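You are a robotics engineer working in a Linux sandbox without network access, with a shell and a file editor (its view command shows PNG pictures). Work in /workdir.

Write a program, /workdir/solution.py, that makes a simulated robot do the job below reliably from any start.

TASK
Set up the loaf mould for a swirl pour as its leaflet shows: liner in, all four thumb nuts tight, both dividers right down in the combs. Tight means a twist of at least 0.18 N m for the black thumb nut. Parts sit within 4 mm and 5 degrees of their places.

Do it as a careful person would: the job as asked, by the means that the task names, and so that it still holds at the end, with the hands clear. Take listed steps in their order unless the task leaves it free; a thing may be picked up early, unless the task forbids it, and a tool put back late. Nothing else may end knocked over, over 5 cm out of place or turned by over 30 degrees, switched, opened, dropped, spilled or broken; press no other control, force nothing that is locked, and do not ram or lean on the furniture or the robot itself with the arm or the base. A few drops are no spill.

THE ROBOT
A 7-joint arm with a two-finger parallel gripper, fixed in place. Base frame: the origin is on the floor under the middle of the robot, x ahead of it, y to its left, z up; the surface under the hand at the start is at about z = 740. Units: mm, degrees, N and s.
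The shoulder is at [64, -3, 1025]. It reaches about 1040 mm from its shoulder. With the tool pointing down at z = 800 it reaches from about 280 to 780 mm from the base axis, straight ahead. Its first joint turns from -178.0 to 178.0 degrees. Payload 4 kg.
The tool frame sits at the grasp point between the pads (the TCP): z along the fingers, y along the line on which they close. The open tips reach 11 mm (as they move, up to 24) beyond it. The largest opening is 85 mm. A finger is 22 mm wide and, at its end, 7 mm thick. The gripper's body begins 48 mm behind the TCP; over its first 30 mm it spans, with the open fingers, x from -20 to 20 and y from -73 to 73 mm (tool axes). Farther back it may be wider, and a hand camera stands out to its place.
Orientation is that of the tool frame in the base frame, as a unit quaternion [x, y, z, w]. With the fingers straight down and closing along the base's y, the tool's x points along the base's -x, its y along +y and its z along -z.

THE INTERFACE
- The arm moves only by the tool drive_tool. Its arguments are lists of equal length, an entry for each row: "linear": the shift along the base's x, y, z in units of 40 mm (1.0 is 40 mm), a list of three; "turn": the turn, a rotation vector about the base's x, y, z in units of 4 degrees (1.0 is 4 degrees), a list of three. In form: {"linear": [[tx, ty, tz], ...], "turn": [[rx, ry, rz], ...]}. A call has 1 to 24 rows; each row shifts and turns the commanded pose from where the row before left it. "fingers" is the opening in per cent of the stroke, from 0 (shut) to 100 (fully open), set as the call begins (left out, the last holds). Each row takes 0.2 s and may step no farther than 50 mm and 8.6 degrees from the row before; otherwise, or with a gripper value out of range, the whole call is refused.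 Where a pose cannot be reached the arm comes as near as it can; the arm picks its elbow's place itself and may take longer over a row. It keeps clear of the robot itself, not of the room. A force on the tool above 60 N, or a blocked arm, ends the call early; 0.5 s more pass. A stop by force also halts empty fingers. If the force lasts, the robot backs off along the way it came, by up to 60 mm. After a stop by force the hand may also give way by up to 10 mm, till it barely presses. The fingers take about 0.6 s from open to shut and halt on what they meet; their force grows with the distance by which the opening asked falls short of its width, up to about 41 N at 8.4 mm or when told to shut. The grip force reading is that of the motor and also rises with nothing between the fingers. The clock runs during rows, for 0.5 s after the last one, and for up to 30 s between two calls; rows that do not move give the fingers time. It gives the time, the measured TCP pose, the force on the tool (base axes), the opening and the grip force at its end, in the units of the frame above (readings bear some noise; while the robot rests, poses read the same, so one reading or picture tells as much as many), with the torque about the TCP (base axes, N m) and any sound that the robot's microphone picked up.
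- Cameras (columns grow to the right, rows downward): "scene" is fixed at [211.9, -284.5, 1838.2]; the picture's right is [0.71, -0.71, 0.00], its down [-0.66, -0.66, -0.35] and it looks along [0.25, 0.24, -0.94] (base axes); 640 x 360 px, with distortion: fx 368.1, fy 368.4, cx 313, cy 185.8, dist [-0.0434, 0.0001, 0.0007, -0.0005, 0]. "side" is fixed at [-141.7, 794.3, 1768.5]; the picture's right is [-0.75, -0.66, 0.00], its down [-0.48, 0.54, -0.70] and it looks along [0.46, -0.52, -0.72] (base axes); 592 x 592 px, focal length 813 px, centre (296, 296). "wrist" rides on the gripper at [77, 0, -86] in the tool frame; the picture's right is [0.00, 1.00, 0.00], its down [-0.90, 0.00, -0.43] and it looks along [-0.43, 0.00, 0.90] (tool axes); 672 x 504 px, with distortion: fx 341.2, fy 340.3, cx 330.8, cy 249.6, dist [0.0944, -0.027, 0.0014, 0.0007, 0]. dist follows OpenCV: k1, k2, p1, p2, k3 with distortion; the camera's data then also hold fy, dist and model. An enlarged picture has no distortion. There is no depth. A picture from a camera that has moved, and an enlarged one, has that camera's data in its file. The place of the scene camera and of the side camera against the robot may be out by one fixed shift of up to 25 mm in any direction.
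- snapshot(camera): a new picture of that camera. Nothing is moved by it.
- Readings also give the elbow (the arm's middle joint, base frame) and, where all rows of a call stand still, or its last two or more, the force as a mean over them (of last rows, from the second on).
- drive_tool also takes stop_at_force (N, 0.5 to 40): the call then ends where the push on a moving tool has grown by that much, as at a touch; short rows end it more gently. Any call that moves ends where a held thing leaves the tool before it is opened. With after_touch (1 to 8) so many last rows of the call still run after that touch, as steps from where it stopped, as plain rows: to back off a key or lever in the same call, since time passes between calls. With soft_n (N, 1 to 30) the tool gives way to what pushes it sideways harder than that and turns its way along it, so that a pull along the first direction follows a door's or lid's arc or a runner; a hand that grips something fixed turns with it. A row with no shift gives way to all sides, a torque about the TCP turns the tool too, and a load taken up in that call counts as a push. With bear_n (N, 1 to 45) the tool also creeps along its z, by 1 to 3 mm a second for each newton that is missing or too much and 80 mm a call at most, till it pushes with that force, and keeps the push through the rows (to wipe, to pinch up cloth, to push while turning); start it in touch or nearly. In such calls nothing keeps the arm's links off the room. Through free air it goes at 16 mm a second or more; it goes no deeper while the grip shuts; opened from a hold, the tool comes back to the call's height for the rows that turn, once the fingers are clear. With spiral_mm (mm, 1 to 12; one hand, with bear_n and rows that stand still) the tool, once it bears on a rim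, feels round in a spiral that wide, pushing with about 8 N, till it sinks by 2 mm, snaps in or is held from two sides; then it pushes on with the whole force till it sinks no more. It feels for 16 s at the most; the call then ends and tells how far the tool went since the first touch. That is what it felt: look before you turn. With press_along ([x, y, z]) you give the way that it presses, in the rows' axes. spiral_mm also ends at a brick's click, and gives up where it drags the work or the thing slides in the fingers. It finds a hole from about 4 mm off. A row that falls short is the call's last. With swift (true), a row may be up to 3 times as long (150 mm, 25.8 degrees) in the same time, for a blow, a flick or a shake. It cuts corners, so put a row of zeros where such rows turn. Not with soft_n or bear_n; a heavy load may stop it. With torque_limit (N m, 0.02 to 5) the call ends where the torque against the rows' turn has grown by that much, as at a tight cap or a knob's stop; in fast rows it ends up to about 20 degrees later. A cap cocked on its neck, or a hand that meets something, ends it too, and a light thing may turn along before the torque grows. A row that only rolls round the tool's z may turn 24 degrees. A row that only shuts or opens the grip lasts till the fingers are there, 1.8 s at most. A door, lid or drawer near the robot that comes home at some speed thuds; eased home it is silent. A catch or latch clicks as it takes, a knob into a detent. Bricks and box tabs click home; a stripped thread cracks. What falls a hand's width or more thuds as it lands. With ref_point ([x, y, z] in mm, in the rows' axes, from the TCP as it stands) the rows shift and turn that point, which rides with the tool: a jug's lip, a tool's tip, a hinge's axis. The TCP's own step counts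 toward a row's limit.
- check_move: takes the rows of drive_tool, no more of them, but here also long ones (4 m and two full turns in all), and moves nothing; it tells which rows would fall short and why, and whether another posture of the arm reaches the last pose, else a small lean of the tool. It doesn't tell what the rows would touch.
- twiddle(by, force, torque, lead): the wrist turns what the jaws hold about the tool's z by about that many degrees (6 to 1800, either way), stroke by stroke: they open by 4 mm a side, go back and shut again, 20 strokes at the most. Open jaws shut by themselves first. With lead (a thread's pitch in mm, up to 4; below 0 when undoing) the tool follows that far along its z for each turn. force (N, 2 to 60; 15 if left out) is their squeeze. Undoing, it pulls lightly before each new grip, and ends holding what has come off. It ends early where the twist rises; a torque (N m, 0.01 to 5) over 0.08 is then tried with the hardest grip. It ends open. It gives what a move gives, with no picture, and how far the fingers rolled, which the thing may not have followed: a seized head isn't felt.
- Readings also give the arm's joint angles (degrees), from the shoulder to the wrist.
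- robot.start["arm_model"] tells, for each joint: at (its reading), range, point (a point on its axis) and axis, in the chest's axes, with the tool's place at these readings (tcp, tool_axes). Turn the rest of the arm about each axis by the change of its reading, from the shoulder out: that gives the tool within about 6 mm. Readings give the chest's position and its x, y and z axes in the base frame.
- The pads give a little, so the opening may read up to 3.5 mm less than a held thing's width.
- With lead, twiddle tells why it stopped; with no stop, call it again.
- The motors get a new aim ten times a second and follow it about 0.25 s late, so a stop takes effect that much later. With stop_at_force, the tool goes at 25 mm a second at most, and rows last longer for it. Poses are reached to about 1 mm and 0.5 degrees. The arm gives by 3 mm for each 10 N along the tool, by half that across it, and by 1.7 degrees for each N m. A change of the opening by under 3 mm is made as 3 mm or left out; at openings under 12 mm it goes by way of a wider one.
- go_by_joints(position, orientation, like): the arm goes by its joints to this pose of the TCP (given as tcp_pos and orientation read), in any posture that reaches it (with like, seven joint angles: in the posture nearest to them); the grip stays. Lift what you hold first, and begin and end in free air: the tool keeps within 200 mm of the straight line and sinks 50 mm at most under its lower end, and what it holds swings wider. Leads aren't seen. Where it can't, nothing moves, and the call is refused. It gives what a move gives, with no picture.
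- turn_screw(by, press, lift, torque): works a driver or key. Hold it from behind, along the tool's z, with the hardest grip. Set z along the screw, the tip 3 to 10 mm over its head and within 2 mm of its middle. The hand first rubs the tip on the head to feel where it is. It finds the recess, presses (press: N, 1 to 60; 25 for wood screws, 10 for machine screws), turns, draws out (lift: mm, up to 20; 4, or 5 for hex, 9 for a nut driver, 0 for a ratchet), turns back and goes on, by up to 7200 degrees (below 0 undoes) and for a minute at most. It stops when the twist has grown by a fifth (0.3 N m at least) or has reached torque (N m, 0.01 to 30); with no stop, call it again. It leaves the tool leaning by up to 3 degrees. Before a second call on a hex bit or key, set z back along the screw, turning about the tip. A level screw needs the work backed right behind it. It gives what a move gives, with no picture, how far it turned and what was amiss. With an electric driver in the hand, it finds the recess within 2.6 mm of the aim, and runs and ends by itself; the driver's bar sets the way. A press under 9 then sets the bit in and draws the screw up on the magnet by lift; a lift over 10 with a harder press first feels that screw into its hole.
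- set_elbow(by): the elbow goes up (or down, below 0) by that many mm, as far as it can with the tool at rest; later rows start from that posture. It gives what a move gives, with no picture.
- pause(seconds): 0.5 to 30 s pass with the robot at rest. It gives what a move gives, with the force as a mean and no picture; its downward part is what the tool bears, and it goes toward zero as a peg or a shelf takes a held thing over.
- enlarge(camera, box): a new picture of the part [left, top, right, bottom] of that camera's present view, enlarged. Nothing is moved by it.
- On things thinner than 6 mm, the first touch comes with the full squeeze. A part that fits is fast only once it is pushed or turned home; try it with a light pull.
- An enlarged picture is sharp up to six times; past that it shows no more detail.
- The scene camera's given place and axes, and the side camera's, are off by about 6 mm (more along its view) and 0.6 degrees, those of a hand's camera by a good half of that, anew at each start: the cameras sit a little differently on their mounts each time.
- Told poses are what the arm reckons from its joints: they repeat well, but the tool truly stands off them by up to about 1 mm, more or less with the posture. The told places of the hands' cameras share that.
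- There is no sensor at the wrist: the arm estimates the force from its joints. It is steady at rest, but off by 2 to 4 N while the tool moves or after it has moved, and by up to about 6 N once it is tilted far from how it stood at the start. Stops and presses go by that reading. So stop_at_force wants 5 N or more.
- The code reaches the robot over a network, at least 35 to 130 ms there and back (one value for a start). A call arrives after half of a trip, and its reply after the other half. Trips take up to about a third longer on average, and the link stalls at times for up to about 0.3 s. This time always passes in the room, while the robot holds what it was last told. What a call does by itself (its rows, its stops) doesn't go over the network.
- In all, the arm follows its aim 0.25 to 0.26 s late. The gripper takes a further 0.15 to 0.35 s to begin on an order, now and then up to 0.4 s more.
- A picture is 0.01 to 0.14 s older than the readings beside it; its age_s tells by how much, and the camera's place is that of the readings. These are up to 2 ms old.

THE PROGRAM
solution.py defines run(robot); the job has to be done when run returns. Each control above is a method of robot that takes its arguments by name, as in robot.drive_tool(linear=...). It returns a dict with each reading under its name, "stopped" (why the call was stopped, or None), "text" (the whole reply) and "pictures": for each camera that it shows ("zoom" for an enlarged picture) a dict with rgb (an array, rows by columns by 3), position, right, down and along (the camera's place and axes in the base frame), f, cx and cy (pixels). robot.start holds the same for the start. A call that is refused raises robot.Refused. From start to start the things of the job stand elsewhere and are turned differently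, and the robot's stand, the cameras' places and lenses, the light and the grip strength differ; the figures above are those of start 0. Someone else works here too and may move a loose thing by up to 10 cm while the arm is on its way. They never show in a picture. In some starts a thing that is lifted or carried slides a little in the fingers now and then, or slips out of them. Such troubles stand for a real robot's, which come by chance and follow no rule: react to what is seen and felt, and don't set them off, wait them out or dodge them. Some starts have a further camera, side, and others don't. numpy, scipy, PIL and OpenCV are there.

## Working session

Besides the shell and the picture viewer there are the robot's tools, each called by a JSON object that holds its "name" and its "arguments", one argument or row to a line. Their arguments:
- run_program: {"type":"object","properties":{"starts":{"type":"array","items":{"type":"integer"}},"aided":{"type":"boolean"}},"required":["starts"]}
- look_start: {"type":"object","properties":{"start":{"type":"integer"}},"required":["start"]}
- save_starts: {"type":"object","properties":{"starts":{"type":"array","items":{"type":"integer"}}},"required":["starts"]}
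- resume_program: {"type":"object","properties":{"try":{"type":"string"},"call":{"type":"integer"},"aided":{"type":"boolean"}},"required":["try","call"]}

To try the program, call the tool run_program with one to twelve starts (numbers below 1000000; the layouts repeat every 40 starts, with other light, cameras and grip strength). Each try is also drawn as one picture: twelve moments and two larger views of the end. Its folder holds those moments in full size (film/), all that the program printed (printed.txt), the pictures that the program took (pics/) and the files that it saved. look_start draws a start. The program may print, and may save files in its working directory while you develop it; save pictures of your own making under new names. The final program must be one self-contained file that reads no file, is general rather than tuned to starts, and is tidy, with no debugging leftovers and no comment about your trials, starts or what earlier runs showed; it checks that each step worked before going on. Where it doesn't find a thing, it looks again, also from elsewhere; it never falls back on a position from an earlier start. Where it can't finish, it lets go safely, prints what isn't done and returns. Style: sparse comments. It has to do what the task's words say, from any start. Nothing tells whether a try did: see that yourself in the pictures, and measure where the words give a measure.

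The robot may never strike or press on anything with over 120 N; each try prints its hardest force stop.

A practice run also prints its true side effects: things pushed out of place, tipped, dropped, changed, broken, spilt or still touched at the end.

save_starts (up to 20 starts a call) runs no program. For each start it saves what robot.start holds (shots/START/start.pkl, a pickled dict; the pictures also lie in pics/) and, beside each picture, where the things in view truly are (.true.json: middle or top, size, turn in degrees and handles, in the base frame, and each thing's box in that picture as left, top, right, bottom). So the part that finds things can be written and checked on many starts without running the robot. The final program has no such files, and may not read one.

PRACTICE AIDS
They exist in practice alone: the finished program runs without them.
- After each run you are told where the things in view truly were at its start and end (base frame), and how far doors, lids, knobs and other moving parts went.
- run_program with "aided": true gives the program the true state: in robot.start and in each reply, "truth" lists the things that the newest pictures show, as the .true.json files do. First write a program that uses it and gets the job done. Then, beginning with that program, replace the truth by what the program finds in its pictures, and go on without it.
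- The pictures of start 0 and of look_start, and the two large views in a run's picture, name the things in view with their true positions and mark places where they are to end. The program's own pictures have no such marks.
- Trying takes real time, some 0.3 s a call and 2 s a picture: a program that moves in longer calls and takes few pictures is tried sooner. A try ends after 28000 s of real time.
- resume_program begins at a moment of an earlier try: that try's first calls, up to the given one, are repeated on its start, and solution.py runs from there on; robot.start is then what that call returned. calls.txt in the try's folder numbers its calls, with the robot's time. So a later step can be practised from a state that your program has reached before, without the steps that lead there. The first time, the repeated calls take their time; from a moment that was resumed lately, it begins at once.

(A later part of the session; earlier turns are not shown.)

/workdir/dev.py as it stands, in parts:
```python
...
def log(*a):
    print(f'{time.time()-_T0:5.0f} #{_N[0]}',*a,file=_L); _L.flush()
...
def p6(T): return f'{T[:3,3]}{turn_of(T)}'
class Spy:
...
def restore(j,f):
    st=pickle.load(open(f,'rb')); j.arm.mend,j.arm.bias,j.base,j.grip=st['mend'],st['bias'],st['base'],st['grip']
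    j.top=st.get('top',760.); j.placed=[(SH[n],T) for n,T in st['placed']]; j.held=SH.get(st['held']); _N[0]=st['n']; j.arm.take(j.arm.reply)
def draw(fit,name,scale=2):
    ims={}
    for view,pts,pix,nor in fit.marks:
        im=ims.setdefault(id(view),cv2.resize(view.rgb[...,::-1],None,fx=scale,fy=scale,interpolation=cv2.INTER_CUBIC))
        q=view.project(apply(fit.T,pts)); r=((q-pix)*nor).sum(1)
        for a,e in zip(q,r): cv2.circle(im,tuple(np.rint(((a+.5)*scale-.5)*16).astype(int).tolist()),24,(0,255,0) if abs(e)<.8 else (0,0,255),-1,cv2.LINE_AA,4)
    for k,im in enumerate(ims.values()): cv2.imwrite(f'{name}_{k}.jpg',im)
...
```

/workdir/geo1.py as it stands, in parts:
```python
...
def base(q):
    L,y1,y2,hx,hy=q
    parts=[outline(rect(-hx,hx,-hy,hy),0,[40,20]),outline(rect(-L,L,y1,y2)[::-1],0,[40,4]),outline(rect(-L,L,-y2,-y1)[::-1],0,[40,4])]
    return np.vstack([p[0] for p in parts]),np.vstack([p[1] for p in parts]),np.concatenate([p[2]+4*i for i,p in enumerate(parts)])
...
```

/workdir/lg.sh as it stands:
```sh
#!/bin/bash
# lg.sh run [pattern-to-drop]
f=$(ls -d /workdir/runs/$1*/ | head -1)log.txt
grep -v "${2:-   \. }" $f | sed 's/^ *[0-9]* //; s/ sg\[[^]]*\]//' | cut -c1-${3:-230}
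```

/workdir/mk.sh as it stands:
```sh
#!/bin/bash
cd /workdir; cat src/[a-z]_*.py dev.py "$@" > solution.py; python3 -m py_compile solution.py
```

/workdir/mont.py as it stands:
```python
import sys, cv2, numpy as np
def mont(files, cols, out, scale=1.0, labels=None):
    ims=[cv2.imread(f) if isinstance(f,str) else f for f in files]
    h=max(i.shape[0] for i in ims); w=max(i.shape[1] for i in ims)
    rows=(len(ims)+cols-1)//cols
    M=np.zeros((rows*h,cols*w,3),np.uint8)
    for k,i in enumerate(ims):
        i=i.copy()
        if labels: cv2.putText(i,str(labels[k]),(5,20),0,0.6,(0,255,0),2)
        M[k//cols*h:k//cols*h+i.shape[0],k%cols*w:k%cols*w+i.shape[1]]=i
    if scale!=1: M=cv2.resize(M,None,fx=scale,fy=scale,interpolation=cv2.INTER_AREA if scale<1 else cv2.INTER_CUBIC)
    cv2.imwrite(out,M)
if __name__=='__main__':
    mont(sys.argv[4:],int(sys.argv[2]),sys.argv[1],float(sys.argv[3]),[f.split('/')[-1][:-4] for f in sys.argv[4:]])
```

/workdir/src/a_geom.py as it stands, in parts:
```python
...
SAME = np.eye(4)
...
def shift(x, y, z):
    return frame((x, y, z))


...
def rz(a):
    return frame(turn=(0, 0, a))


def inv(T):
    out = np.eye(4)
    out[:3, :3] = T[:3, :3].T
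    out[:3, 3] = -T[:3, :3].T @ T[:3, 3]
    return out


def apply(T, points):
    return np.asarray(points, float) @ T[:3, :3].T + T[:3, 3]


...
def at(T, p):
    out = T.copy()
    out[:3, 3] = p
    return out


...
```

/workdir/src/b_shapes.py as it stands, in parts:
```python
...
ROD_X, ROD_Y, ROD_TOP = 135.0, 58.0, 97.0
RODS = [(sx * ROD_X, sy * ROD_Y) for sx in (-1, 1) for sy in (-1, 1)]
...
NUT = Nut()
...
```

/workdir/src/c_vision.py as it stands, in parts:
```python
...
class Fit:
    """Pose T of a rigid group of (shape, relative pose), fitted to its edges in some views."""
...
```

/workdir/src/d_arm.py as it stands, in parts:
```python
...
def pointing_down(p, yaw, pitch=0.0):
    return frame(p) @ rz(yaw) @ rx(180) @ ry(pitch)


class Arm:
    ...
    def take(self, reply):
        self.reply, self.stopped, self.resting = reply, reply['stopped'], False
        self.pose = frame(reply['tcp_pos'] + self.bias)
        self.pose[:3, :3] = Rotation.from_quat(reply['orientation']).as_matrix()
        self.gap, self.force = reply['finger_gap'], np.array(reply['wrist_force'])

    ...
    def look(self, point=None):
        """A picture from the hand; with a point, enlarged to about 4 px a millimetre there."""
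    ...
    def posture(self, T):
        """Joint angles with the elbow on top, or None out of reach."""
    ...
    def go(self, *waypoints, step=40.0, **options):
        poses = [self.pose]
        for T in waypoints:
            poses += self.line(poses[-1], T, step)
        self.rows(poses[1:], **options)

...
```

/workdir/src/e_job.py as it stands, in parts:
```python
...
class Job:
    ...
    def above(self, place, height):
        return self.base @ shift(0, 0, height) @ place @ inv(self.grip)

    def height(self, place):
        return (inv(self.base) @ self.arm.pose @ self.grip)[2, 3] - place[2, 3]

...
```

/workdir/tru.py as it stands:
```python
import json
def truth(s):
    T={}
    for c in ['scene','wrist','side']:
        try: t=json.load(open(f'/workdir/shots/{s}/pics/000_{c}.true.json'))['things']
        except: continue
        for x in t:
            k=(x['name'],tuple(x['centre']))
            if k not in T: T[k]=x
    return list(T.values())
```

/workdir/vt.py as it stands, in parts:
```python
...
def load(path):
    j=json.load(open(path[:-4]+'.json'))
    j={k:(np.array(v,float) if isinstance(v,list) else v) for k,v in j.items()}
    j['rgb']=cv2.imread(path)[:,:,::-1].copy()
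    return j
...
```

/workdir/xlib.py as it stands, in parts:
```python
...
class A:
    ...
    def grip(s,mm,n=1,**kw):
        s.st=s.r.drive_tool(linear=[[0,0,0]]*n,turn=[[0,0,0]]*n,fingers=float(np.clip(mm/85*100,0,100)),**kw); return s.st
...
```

```bash
cd /workdir && ./lg.sh 023 NOTHING 260 | tail -32; python3 mont.py v/a.png 3 0.7 runs/023_start0/{n15_0,n4_0,a,b,c,d}.jpg
```

```text
#216    . go_by 0  {} t 334.5 p 319.1 -484.6 909.8 F -0.9 1.3 1.5 M -0.25 -0.11 0.0 g 85.2 0.1 j -65 26 0 106 -15 23 26
#219    . go_by 0  {} t 339.2 p 475.2 -359.6 909.7 F -0.8 0.7 -0.1 M -0.15 -0.14 0.01 g 85.2 0.0 j -37 26 1 106 14 23 -26
#221 [417.18 -447.37 766.21 y0.04 t0.10] sh0.99/0.98/92
#222    . go_by 0  {} t 346.6 p 417.5 -447.5 909.8 F 0.0 0.8 -0.2 M -0.21 0.0 -0.06 g 85.2 0.1 j -52 42 -1 70 1 68 51
#223    . drive 3 [  -0.54    0.72 -100.2 ] {} t 347.8 p 416.4 -447.0 809.2 F 0.2 0.1 1.0 M 0.03 -0.07 0.07 g 85.2 0.1 j -52 49 -1 77 1 54 51
#224    . drive 1 [0 0 0] {'fingers': 50.588235294117645} t 349.7 p 416.4 -447.0 809.5 F 0.2 0.1 1.0 M 0.03 -0.09 0.09 g 42.8 0.1 j -52 49 -1 77 1 54 51
#225    . drive 1 [  0.56   0.22 -29.9 ] {'stop_at_force': 8} t 351.5 p 417.5 -446.2 779.6 F -0.5 1.3 1.1 M -0.17 -0.05 0.08 g 42.8 0.0 j -52 51 -1 78 1 51 51
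#226    . drive 1 [0 0 0] {'fingers': 0.0} t 353.2 p 417.5 -446.2 779.9 F -0.5 1.3 1.1 M -0.16 -0.04 0.11 g 28.0 40.6 j -52 51 -1 78 1 51 51
#227    . drive 1 [ 0.  0. 30.] {} t 354.1 p 417.2 -446.0 809.4 F 0.6 2.6 -1.6 M -0.39 0.09 -0.04 g 28.0 40.8 j -52 49 -1 77 1 54 51
#228    . drive 18 [127.92 541.32  91.48] {} t 358.3 p 544.3 95.4 901.9 F 0.3 1.5 -1.1 M -0.24 -0.05 0.04 g 28.0 40.8 j 8 33 -4 89 3 58 -13
#230 grip [ -0.6    0.09 -13.47][-0.01  0.3  -0.04] [544.24 94.85 888.03 y0.37 t0.60] sh1.00/1.00/37
#231 [475.10 -33.98 760.49 y84.36 t0.03] sh0.71/0.68/226 REL [-1.8   0.16 15.52][-0.33  0.18  0.47]
#232    . drive 1 [  1.76  -0.25 -11.52] {} t 360.9 p 545.9 94.5 889.9 F -1.1 0.9 -0.9 M -0.11 -0.03 -0.01 g 28.0 40.9 j 8 34 -4 90 3 56 -13
#234 grip [ -0.63   0.1  -13.51][ 0.05  0.27 -0.03] [545.68 94.20 876.72 y-0.32 t0.47] sh1.00/1.00/38
#235 [474.69 -34.21 760.55 y84.40 t0.02] sh0.63/0.56/199 REL [ 0.11 -0.3   4.17][ 0.19  0.13 -0.26]
#236    . drive 1 [-0.15  0.35 -2.17] {} t 363.3 p 546.3 94.8 888.2 F -1.3 0.4 -0.4 M -0.05 -0.24 0.1 g 28.0 40.5 j 8 34 -4 90 3 56 -14
#236 SAVE nut 236
#237    . drive 6 [ -0.44   0.05 -10.17] {'stop_at_force': 6} t 365.4 p 545.8 95.9 877.7 F -1.6 2.7 -1.7 M -0.39 -0.5 0.08 g 28.0 40.9 j 8 35 -4 91 3 54 -13 stopped in row 6: the force on the tool changed by as much a
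#237 height -8.329702184499922
#240    . drive 5 [0. 0. 0.] {'bear_n': 6} t 368.3 p 545.7 95.9 877.7 F -2.6 2.9 4.8 M -0.4 -0.47 0.07 g 28.0 41.0 j 8 35 -4 91 3 54 -14
#240 height -8.442279870497615
#243    . drive 18 [0. 0. 0.] {'bear_n': 6} t 373.8 p 546.6 94.9 871.8 F 0.0 0.5 5.1 M 0.0 -0.01 -0.41 g 28.0 40.6 j -12 42 -40 91 31 59 103
#243 height -14.260263123919898
#244    . drive 12 [0. 0. 0.] {'bear_n': 6} t 376.9 p 544.4 94.8 871.4 F -3.6 1.0 5.6 M 0.13 -0.03 -0.07 g 28.0 41.1 j 2 36 -15 92 11 54 25
#244 height -14.669149230662015
#245    . drive 12 [0. 0. 0.] {'bear_n': 6} t 380.0 p 544.5 97.4 871.0 F -4.3 3.3 6.9 M -0.05 0.13 0.03 g 28.0 41.0 j 18 35 11 92 -7 54 -55
#245 height -15.06926616542303
#246    . drive 12 [0. 0. 0.] {'bear_n': 6} t 383.2 p 547.1 96.7 870.7 F 0.7 3.6 6.1 M -0.14 0.1 -0.1 g 28.0 40.9 j 33 39 36 92 -26 58 -134
#246 height -15.366835651864434
#249    . drive 6 [0. 0. 5.] {'stop_at_force': 6} t 386.2 p 547.1 96.7 870.7 F 4.0 4.1 -3.0 M -0.08 0.02 -0.1 g 28.0 40.6 j 33 39 36 92 -26 58 -134
#249 height -15.11890111517775
```

View /workdir/v/a.png

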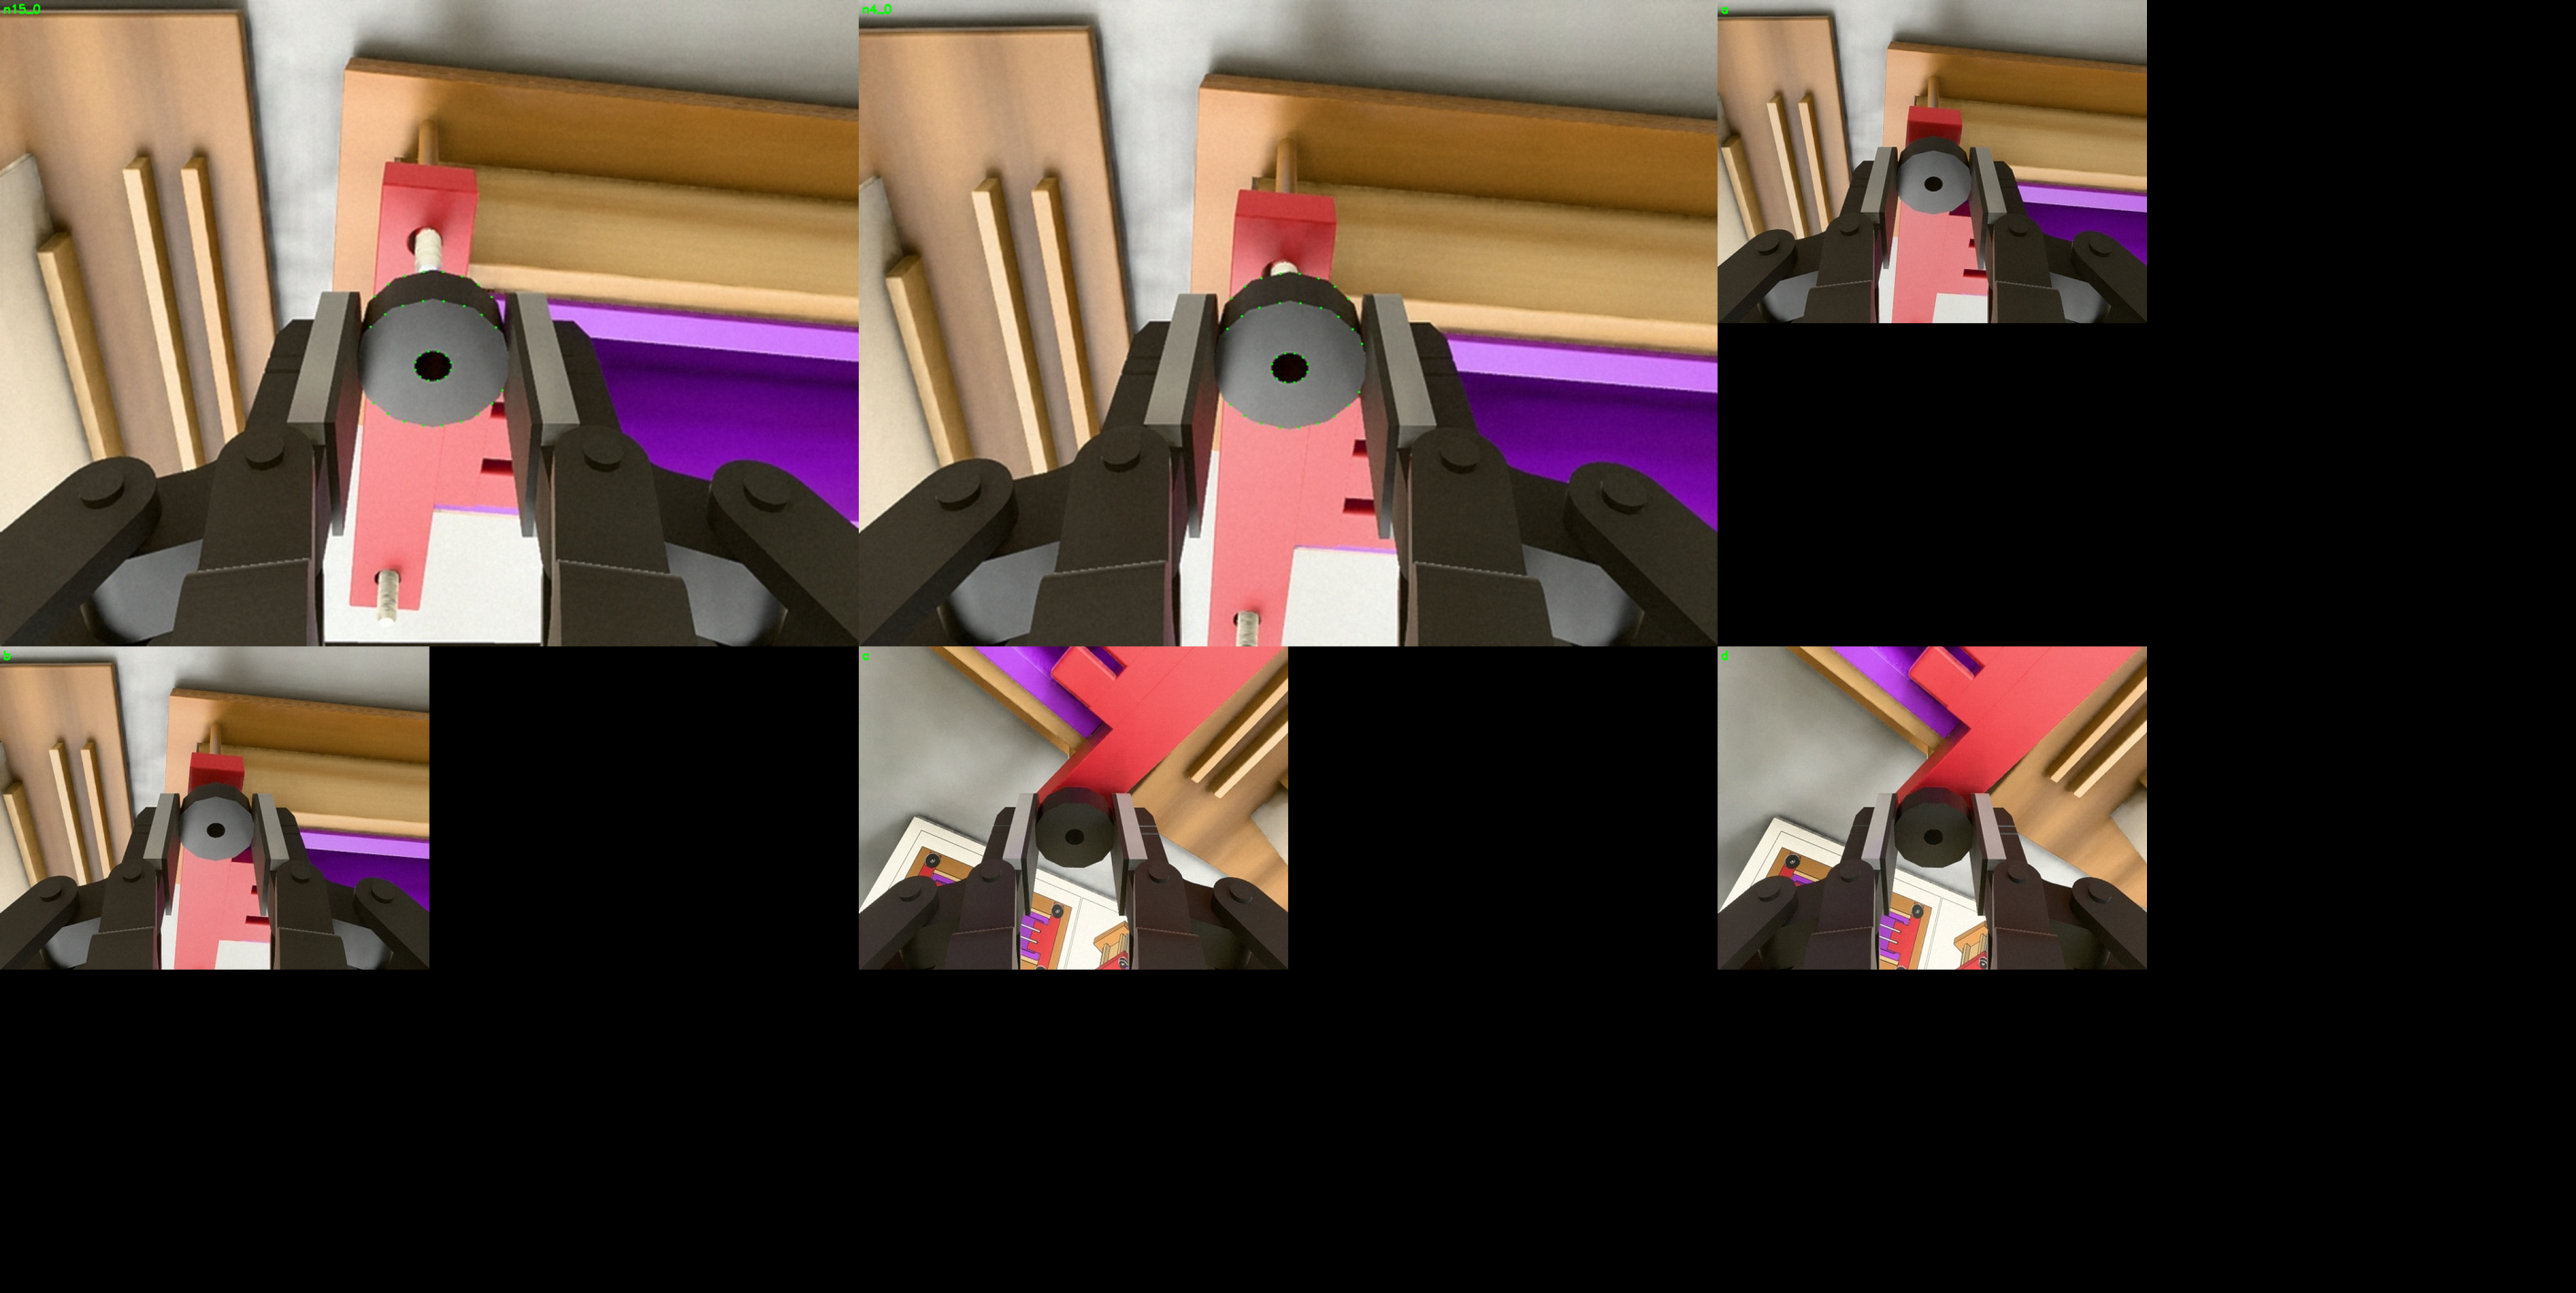

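```bash
cd /workdir && python3 -c "
from tru import truth
for t in truth(0):
    if 'leaf' in t['name']: print(t)
for s in range(40): print(s,[(t['centre'][:2],t['yaw']) for t in truth(s) if 'loaf' in t['name']],end='; ')
"; echo; sed -n '214,260p' runs/023_start0/calls.txt | cut -c1-100 | head -30; cat runs/023_start0/printed.txt | head; ls runs/023_start0
```

```text
0 []; 1 []; 2 [([758.0, 267.0], -78.0)]; 3 [([791.0, 90.0], -90.0)]; 4 []; 5 []; 6 []; 7 []; 8 []; 9 [([891.0, 140.0], -90.0)]; 10 [([834.0, 246.0], -89.0)]; 11 []; 12 []; 13 [([737.0, 193.0], -91.0)]; 14 []; 15 []; 16 []; 17 []; 18 [([770.0, 177.0], -97.0)]; 19 [([720.0, 237.0], -90.0)]; 20 [([733.0, 197.0], -92.0)]; 21 [([791.0, 190.0], -90.0)]; 22 []; 23 []; 24 []; 25 []; 26 []; 27 []; 28 [([810.0, 60.0], -93.0)]; 29 []; 30 []; 31 [([781.0, 150.0], -90.0)]; 32 []; 33 [([792.0, 161.0], -88.0)]; 34 [([842.0, 91.0], -92.0)]; 35 []; 36 [([722.0, 169.0], -92.0)]; 37 []; 38 []; 39 []; 
214 330.3 s pause
215 330.4 s snapshot
216 334.5 s go_by_joints
217 335.6 s pause
218 335.8 s enlarge
219 339.2 s go_by_joints
220 340.3 s pause
221 340.4 s enlarge
222 346.6 s go_by_joints
223 347.8 s drive_tool
224 349.7 s drive_tool
225 351.5 s drive_tool
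226 353.2 s drive_tool
227 354.1 s drive_tool
228 358.3 s drive_tool
229 359.4 s pause
230 359.5 s enlarge
231 359.8 s snapshot
232 360.9 s drive_tool
233 362.0 s pause
234 362.1 s enlarge
235 362.3 s snapshot
236 363.3 s drive_tool
237 365.4 s drive_tool
238 366.6 s pause
239 366.7 s enlarge
240 368.3 s drive_tool
241 369.4 s pause
242 369.5 s enlarge
243 373.8 s drive_tool
a.jpg
b.jpg
c.jpg
calls.txt
d.jpg
film
film.png
h15.jpg
h4.jpg
log.txt
n15_0.jpg
n4_0.jpg
pics
printed.txt
solution.py
st_nut.pkl
view0218.pkl
view0221.pkl
view0230.pkl
view0231.pkl
view0234.pkl
view0235.pkl
view0239.pkl
view0242.pkl
view0248.pkl
view0251.pkl
```

```bash
cd /workdir && cat > e13.py <<'E'
def run(robot):
    robot=Spy(robot); j=Job(robot); a=j.arm; restore(j,'/workdir/runs/023_start0/st_nut.pkl')
    P=shift(ROD_X,-ROD_Y,ROD_TOP+15); P=inv(j.base)@at(SAME,(j.base@P)[:3,3])
    def shot(t):
        v=a.look(apply(a.pose,(0,0,24)))
        f=max((Fit([(NUT,SAME)],v.hand@j.grip@rz(s)@shift(0,0,dz),[v],(2,.5,2,2,3,8),widths=(8,4,2,2)) for s in (0,10,20) for dz in (-3,0,3)),key=lambda f:f.share); draw(f,t,1)
        log(t,'tcp',f'{j.height(P):.1f}','nut',p6(inv(j.base@P)@f.T),f'{f.share:.2f}',[(x['centre'],x['yaw'],x['tilt']) for x in robot.truth if 'nut' in x['name'] and x['centre'][2]>800])
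    a.go(j.above(P,-14),stop_at_force=6,step=2); shot('a')
    a.go(shift(0,0,4)@a.pose,stop_at_force=6,step=1); shot('b')
    a.go(j.above(P,-14),stop_at_force=6,step=2); shot('c')
    for k in range(5):
        r=robot.twiddle(by=(95,360,720,720,720)[k],force=15,torque=.3,lead=1.0); a.take(r); log(r['text'].split('chest axes')[1][60:]); shot('defgh'[k])
E
./mk.sh e13.py
```

```text
(no output)
```

{"name": "resume_program", "arguments": {
  "try": "023_start0",
  "call": 236,
  "aided": true
}}

```text
start 0: the program crashed; ended at 363 s after 0 calls; force stops 0; side effects: lm nut1 is still touched; picture: runs/024_start0/film.png
truly, at the start (base frame, mm): grooved mould base middle [476.0, -32.0, 798.0], turned -95.0 degrees; purple mould liner middle [452.0, -275.0, 787.0], turned -90.0 degrees; long mould wall middle [419.0, 380.0, 789.0], turned 1.0 degrees; short mould wall middle [356.0, 186.0, 785.0], turned -89.0 degrees; red comb clamp middle [369.0, -373.0, 758.0], turned -90.0 degrees; swirl divider middle [420.0, 284.0, 801.0], turned 1.0 degrees; long mould wall middle [419.0, 330.0, 789.0], turned 1.0 degrees; short mould wall middle [486.0, 188.0, 785.0], turned -89.0 degrees; red comb clamp middle [535.0, -373.0, 758.0], turned -90.0 degrees; swirl divider middle [420.0, 239.0, 801.0], turned 1.0 degrees; black thumb nut middle [364.0, -438.0, 758.0], turned -76.0 degrees; black thumb nut middle [417.0, -447.0, 758.0], turned 0.0 degrees; black thumb nut middle [499.0, -483.0, 752.0], turned 162.0 degrees; black thumb nut middle [558.0, -487.0, 750.0], turned -63.0 degrees; slotted parts board middle [420.0, 282.0, 753.0], turned -89.0 degrees
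truly, at the end (base frame, mm): grooved mould base middle [475.0, -33.0, 798.0], turned -95.0 degrees; purple mould liner middle [474.0, -32.0, 796.0], turned -6.0 degrees; long mould wall middle [435.0, -30.0, 790.0], turned -96.0 degrees; red comb clamp middle [486.0, 88.0, 836.0], turned -95.0 degrees; swirl divider middle [420.0, 284.0, 801.0], turned 1.0 degrees; long mould wall middle [514.0, -38.0, 790.0], turned 84.0 degrees; short mould wall middle [487.0, 90.0, 794.0], turned -96.0 degrees; red comb clamp middle [464.0, -153.0, 836.0], turned 84.0 degrees; swirl divider middle [420.0, 239.0, 801.0], turned 1.0 degrees; black thumb nut middle [364.0, -438.0, 758.0], turned -76.0 degrees; black thumb nut middle [546.0, 95.0, 867.0], turned 0.0 degrees; black thumb nut middle [499.0, -483.0, 752.0], turned 162.0 degrees; black thumb nut middle [558.0, -487.0, 750.0], turned -63.0 degrees; loaf mould leaflet middle [749.0, 263.0, 873.0], turned -84.0 degrees; slotted parts board middle [420.0, 282.0, 753.0], turned -89.0 degrees; carton leaflet middle [791.0, -250.0, 873.0], turned -90.0 degrees
Traceback (most recent call last):
  File "solution.py", line 828, in run
    robot=Spy(robot); j=Job(robot); a=j.arm; restore(j,'/workdir/runs/023_start0/st_nut.pkl')
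                        ~~~^^^^^^^
  File "solution.py", line 611, in __init__
    self.robot, self.arm = robot, Arm(robot)
                                  ~~~^^^^^^^
  File "solution.py", line 490, in __init__
    self.lens = View(robot.start['pictures']['wrist'], self.gap, self.mend)
                     ~~~~~~~~~~~~~~~~~~~~~~~^^^^^^^^^
KeyError: 'wrist'
```

```bash
cd /workdir && ./lg.sh 024 NOTHING 300 | tail -42
```

```text
(no output)
```

```bash
cd /workdir && sed -i "s/self.lens = View(robot.start\['pictures'\]\['wrist'\], self.gap, self.mend)/self.lens = View(robot.snapshot(camera='wrist')['pictures']['wrist'], self.gap, self.mend)/" src/d_arm.py && ./mk.sh e13.py
```

```text
(no output)
```

{"name": "resume_program", "arguments": {
  "try": "023_start0",
  "call": 236,
  "aided": true
}}

```text
start 0: the program ran to its end; ended at 608 s after 25 calls; force stops 0; side effects: none; picture: runs/025_start0/film.png
truly, at the start (base frame, mm): grooved mould base middle [476.0, -32.0, 798.0], turned -95.0 degrees; purple mould liner middle [452.0, -275.0, 787.0], turned -90.0 degrees; long mould wall middle [419.0, 380.0, 789.0], turned 1.0 degrees; short mould wall middle [356.0, 186.0, 785.0], turned -89.0 degrees; red comb clamp middle [369.0, -373.0, 758.0], turned -90.0 degrees; swirl divider middle [420.0, 284.0, 801.0], turned 1.0 degrees; long mould wall middle [419.0, 330.0, 789.0], turned 1.0 degrees; short mould wall middle [486.0, 188.0, 785.0], turned -89.0 degrees; red comb clamp middle [535.0, -373.0, 758.0], turned -90.0 degrees; swirl divider middle [420.0, 239.0, 801.0], turned 1.0 degrees; black thumb nut middle [364.0, -438.0, 758.0], turned -76.0 degrees; black thumb nut middle [417.0, -447.0, 758.0], turned 0.0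 degrees; black thumb nut middle [499.0, -483.0, 752.0], turned 162.0 degrees; black thumb nut middle [558.0, -487.0, 750.0], turned -63.0 degrees; slotted parts board middle [420.0, 282.0, 753.0], turned -89.0 degrees
truly, at the end (base frame, mm): grooved mould base middle [475.0, -34.0, 798.0], turned -96.0 degrees; purple mould liner middle [474.0, -32.0, 796.0], turned -6.0 degrees; long mould wall middle [436.0, -30.0, 790.0], turned -96.0 degrees; red comb clamp middle [487.0, 87.0, 843.0], turned -95.0 degrees; swirl divider middle [420.0, 284.0, 801.0], turned 1.0 degrees; long mould wall middle [514.0, -38.0, 791.0], turned 84.0 degrees; short mould wall middle [487.0, 89.0, 794.0], turned -96.0 degrees; red comb clamp middle [464.0, -153.0, 836.0], turned 84.0 degrees; swirl divider middle [420.0, 239.0, 801.0], turned 1.0 degrees; black thumb nut middle [364.0, -438.0, 758.0], turned -76.0 degrees; black thumb nut middle [546.0, 96.0, 850.0], turned 57.0 degrees; black thumb nut middle [499.0, -483.0, 752.0], turned 162.0 degrees; black thumb nut middle [558.0, -487.0, 750.0], turned -63.0 degrees; slotted parts board middle [420.0, 282.0, 753.0], turned -89.0 degrees; loaf mould leaflet middle [749.0, 263.0, 873.0], turned -84.0 degrees; carton leaflet middle [791.0, -250.0, 873.0], turned -90.0 degrees
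```

```bash
cd /workdir && ./lg.sh 025 NOTHING 300 | tail -42
```

```text
#237    . drive 8 [ -0.54  -0.06 -15.97] {'stop_at_force': 6} t 365.4 p 545.5 96.1 877.6 F -1.9 1.9 -1.1 M -0.32 -0.35 0.16 g 28.0 41.2 j 9 35 -4 91 3 54 -14 stopped in row 7: the force on the tool changed by as much a
#239 a tcp -8.3 nut [-0.49  1.01 -8.62][-0.2   0.35  0.64] 1.00 [([545.0, 96.0, 856.0], 0.0, 0)]
#240    . drive 5 [0. 0. 4.] {'stop_at_force': 6} t 368.4 p 546.1 95.3 881.7 F -1.6 1.6 -2.2 M -0.3 -0.26 -0.12 g 28.0 40.9 j 8 34 -4 91 3 55 -13
#242 b tcp -4.4 nut [-0.41  0.35 -4.73][-0.22  0.29  0.51] 1.00 [([546.0, 95.0, 860.0], 0.0, 0)]
#243    . drive 5 [ 0.25 -0.41 -9.61] {'stop_at_force': 6} t 371.5 p 546.1 95.6 877.9 F -1.3 1.6 -1.7 M -0.2 -0.17 -0.11 g 28.0 41.0 j 8 35 -4 90 3 55 -13 stopped in row 5: the force on the tool changed by as much a
#245 c tcp -8.1 nut [-0.11  0.43 -8.42][0.18 0.65 0.55] 1.00 [([546.0, 96.0, 856.0], 0.0, 1)]
#246    . twidd 0  {'by': 95, 'force': 15, 'torque': 0.3, 'lead': 1.0} t 380.3 p 545.3 95.4 877.4 F -0.2 1.9 -0.6 M -0.23 -0.02 -0.04 g 41.6 0.1 j 24 36 21 92 -15 56 -93 fingers rolled: 95.0 strokes: 2
#246 s rolled: 95.0
strokes: 2
#248 d tcp -8.7 nut [ 0.48  1.21 -9.  ][  0.26   0.56 -93.37] 1.00 [([545.0, 96.0, 856.0], -95.0, 0)]
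#249    . twidd 0  {'by': 360, 'force': 15, 'torque': 0.3, 'lead': 1.0} t 414.6 p 545.8 95.9 876.9 F 0.5 1.0 0.5 M -0.07 -0.01 0.04 g 41.6 0.1 j 26 36 24 91 -17 57 -92 fingers rolled: 360.0 strokes: 4
#249 s rolled: 360.0
strokes: 4
#251 e tcp -9.4 nut [ 0.31  1.31 -9.99][  0.03   0.37 -66.08] 0.94 [([545.0, 96.0, 855.0], -95.0, 0)]
#252    . twidd 0  {'by': 720, 'force': 15, 'torque': 0.3, 'lead': 1.0} t 477.2 p 545.7 95.8 875.9 F -0.2 2.1 0.2 M -0.34 0.05 0.01 g 41.6 0.1 j 27 37 26 91 -18 57 -91 fingers rolled: 720.0 strokes: 6
#252 s rolled: 720.0
strokes: 6
#254 f tcp -9.8 nut [  0.46   0.98 -11.63][ -0.34   0.58 -94.72] 0.92 [([546.0, 96.0, 853.0], -95.0, 0)]
#255    . twidd 0  {'by': 720, 'force': 15, 'torque': 0.3, 'lead': 1.0} t 538.1 p 545.8 96.0 875.1 F -0.4 0.5 -1.2 M -0.09 -0.12 -0.11 g 41.6 0.0 j 27 37 25 90 -18 58 -92 fingers rolled: 720.0 strokes: 6
#255 s rolled: 720.0
strokes: 6
#257 g tcp -10.8 nut [  0.5    0.97 -13.62][ -0.62   0.7  -93.6 ] 0.94 [([546.0, 96.0, 851.0], -95.0, 0)]
#258    . twidd 0  {'by': 720, 'force': 15, 'torque': 0.3, 'lead': 1.0} t 607.2 p 546.1 95.7 874.3 F 0.2 0.4 -0.6 M -0.08 -0.02 0.04 g 42.0 0.1 j 20 36 15 91 -11 56 -57 fingers rolled: 526.0 strokes: 7 stopped: the twist at the wrist rose to the torque asked for
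#258 s rolled: 526.0
strokes: 7
stopped: the twist at the wrist rose to the torque asked for
#260 h tcp -11.9 nut [  0.56   1.24 -15.11][ -0.28   0.36 -33.9 ] 1.00 [([546.0, 96.0, 850.0], 57.0, 0)]
```

```bash
cd /workdir && ls runs/025_start0/film; tail -3 runs/025_start0/log.txt | cut -c1-30; python3 mont.py v/a.png 2 0.9 runs/025_start0/{g,h}_0.jpg
```

```text
00_362s.png
01_381s.png
02_381s.png
03_415s.png
04_415s.png
05_477s.png
06_477s.png
07_538s.png
08_538s.png
09_607s.png
10_607s.png
11_608s.png
strokes: 7
stopped: the twist at the wris
  301 #260 h tcp -11.9 nut [  
```

View /workdir/v/a.png

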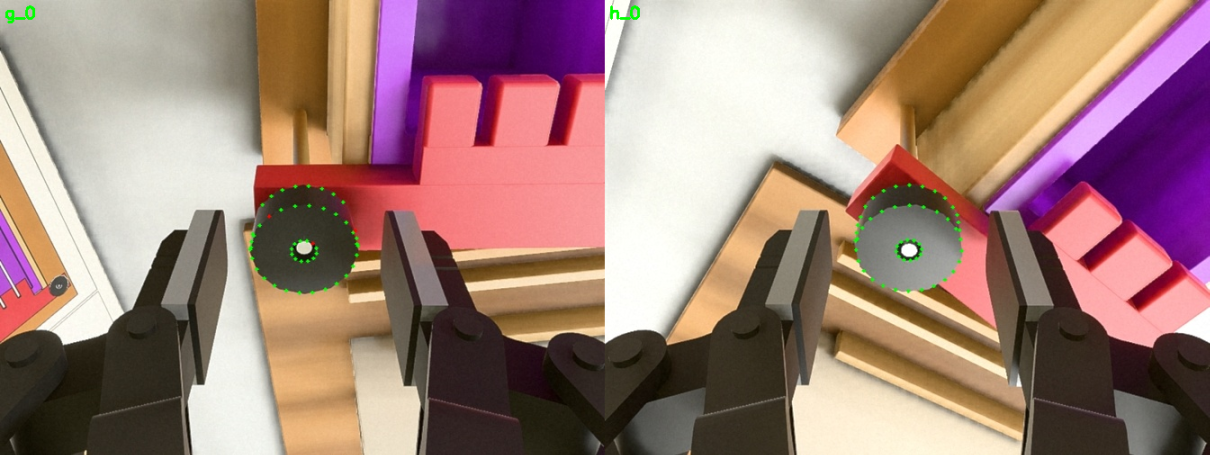

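```bash
cd /workdir && ls -ld --time-style=full-iso runs/022_*/nuts.pkl | cut -c30-; python3 - <<'E'
exec(open('ld.py').read())
from tru import truth
class R:
    start=pickle.load(open('shots/0/start.pkl','rb'))
    def snapshot(s,camera): return s.start
a=Arm(R()); print(a.shoulder,a.upper,a.fore,a.wrist,R.start['arm_model']['range'])
for s in range(40):
    R.start=pickle.load(open(f'shots/{s}/start.pkl','rb')); a=Arm(R())
    b=[t for t in truth(s) if 'base' in t['name']][0]; B=shift(*b['centre'][:2],760)@rz(b['yaw'])
    js=[a.posture(pointing_down(apply(B,(x,y,135)),0)) for x,y in RODS]
    print(s,a.shoulder.round(),[None if j is None else int(j[3]) for j in js],end=' | ')
E
```

```text
6553 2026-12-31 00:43:55.204316985 +0000 runs/022_start16/nuts.pkl
6557 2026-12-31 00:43:59.160317151 +0000 runs/022_start21/nuts.pkl
6402 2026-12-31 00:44:05.224317407 +0000 runs/022_start25/nuts.pkl
6407 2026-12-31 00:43:55.960317405 +0000 runs/022_start29/nuts.pkl
6703 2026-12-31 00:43:56.176317026 +0000 runs/022_start3/nuts.pkl
6557 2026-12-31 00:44:09.124317572 +0000 runs/022_start31/nuts.pkl
[  60.    -0.1 1024.8] 420.73425104215136 314.49049270208474 309.50003231017604 [[-175.0, 175.0], [-126.0, 126.0], [-175.0, 175.0], [2.0, 145.0], [-175.0, 175.0], [-117.0, 117.0], [-175.0, 175.0]]
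0 [  60.   -0. 1025.] [111, 89, 111, 90] | 1 [  60.    0. 1025.] [85, 55, 80, 48] | 2 [  60.   -0. 1025.] [115, 94, 109, 88] | 3 [  60.   -0. 1025.] [116, 94, 108, 87] | 4 [  60.    0. 1025.] [100, 76, 97, 72] | 5 [  60.    0. 1025.] [98, 72, 82, 55] | 6 [  60.    0. 1025.] [111, 89, 102, 80] | 7 [  60.    0. 1025.] [101, 77, 103, 79] | 8 [  60.    0. 1025.] [92, 66, 95, 69] | 9 [  60.    0. 1025.] [99, 74, 87, 60] | 10 [  60.    0. 1025.] [110, 88, 104, 82] | 11 [  60.   -0. 1025.] [97, 71, 95, 69] | 12 [  60.   -0. 1025.] [92, 66, 95, 68] | 13 [  60.    0. 1025.] [124, 104, 113, 94] | 14 [  60.    0. 1025.] [117, 97, 114, 94] | 15 [  60.    0. 1025.] [102, 78, 83, 56] | 16 [  60.   -0. 1025.] [115, 93, 102, 80] | 17 [  60.    0. 1025.] [102, 77, 89, 63] | 18 [  60.    0. 1025.] [123, 103, 111, 93] | 19 [  60.    0. 1025.] [112, 91, 114, 93] | 20 [  60.    0. 1025.] [118, 97, 114, 94] | 21 [  60.    0. 1025.] [117, 97, 110, 90] | 22 [  60.   -0. 1025.] [104, 79, 92, 68] | 23 [  60.    0. 1025.] [107, 83, 85, 61] | 24 [  60.    0. 1025.] [103, 78, 87, 61] | 25 [  60.    0. 1025.] [109, 86, 95, 72] | 26 [  60.    0. 1025.] [108, 85, 98, 75] | 27 [  60.    0. 1025.] [104, 81, 97, 73] | 28 [  60.    0. 1025.] [107, 84, 87, 63] | 29 [  60.    0. 1025.] [101, 75, 91, 65] | 30 [  60.    0. 1025.] [118, 97, 110, 90] | 31 [  60.    0. 1025.] [111, 90, 113, 92] | 32 [  60.   -0. 1025.] [88, 58, 79, 48] | 33 [  60.    0. 1025.] [116, 95, 104, 84] | 34 [  60.   -0. 1025.] [108, 85, 91, 67] | 35 [  60.   -0. 1025.] [96, 70, 94, 69] | 36 [  60.    0. 1025.] [123, 104, 113, 95] | 37 [  60.   -0. 1025.] [97, 71, 89, 63] | 38 [  60.    0. 1025.] [94, 67, 86, 58] | 39 [  60.   -0. 1025.] [114, 94, 121, 100] | 
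```

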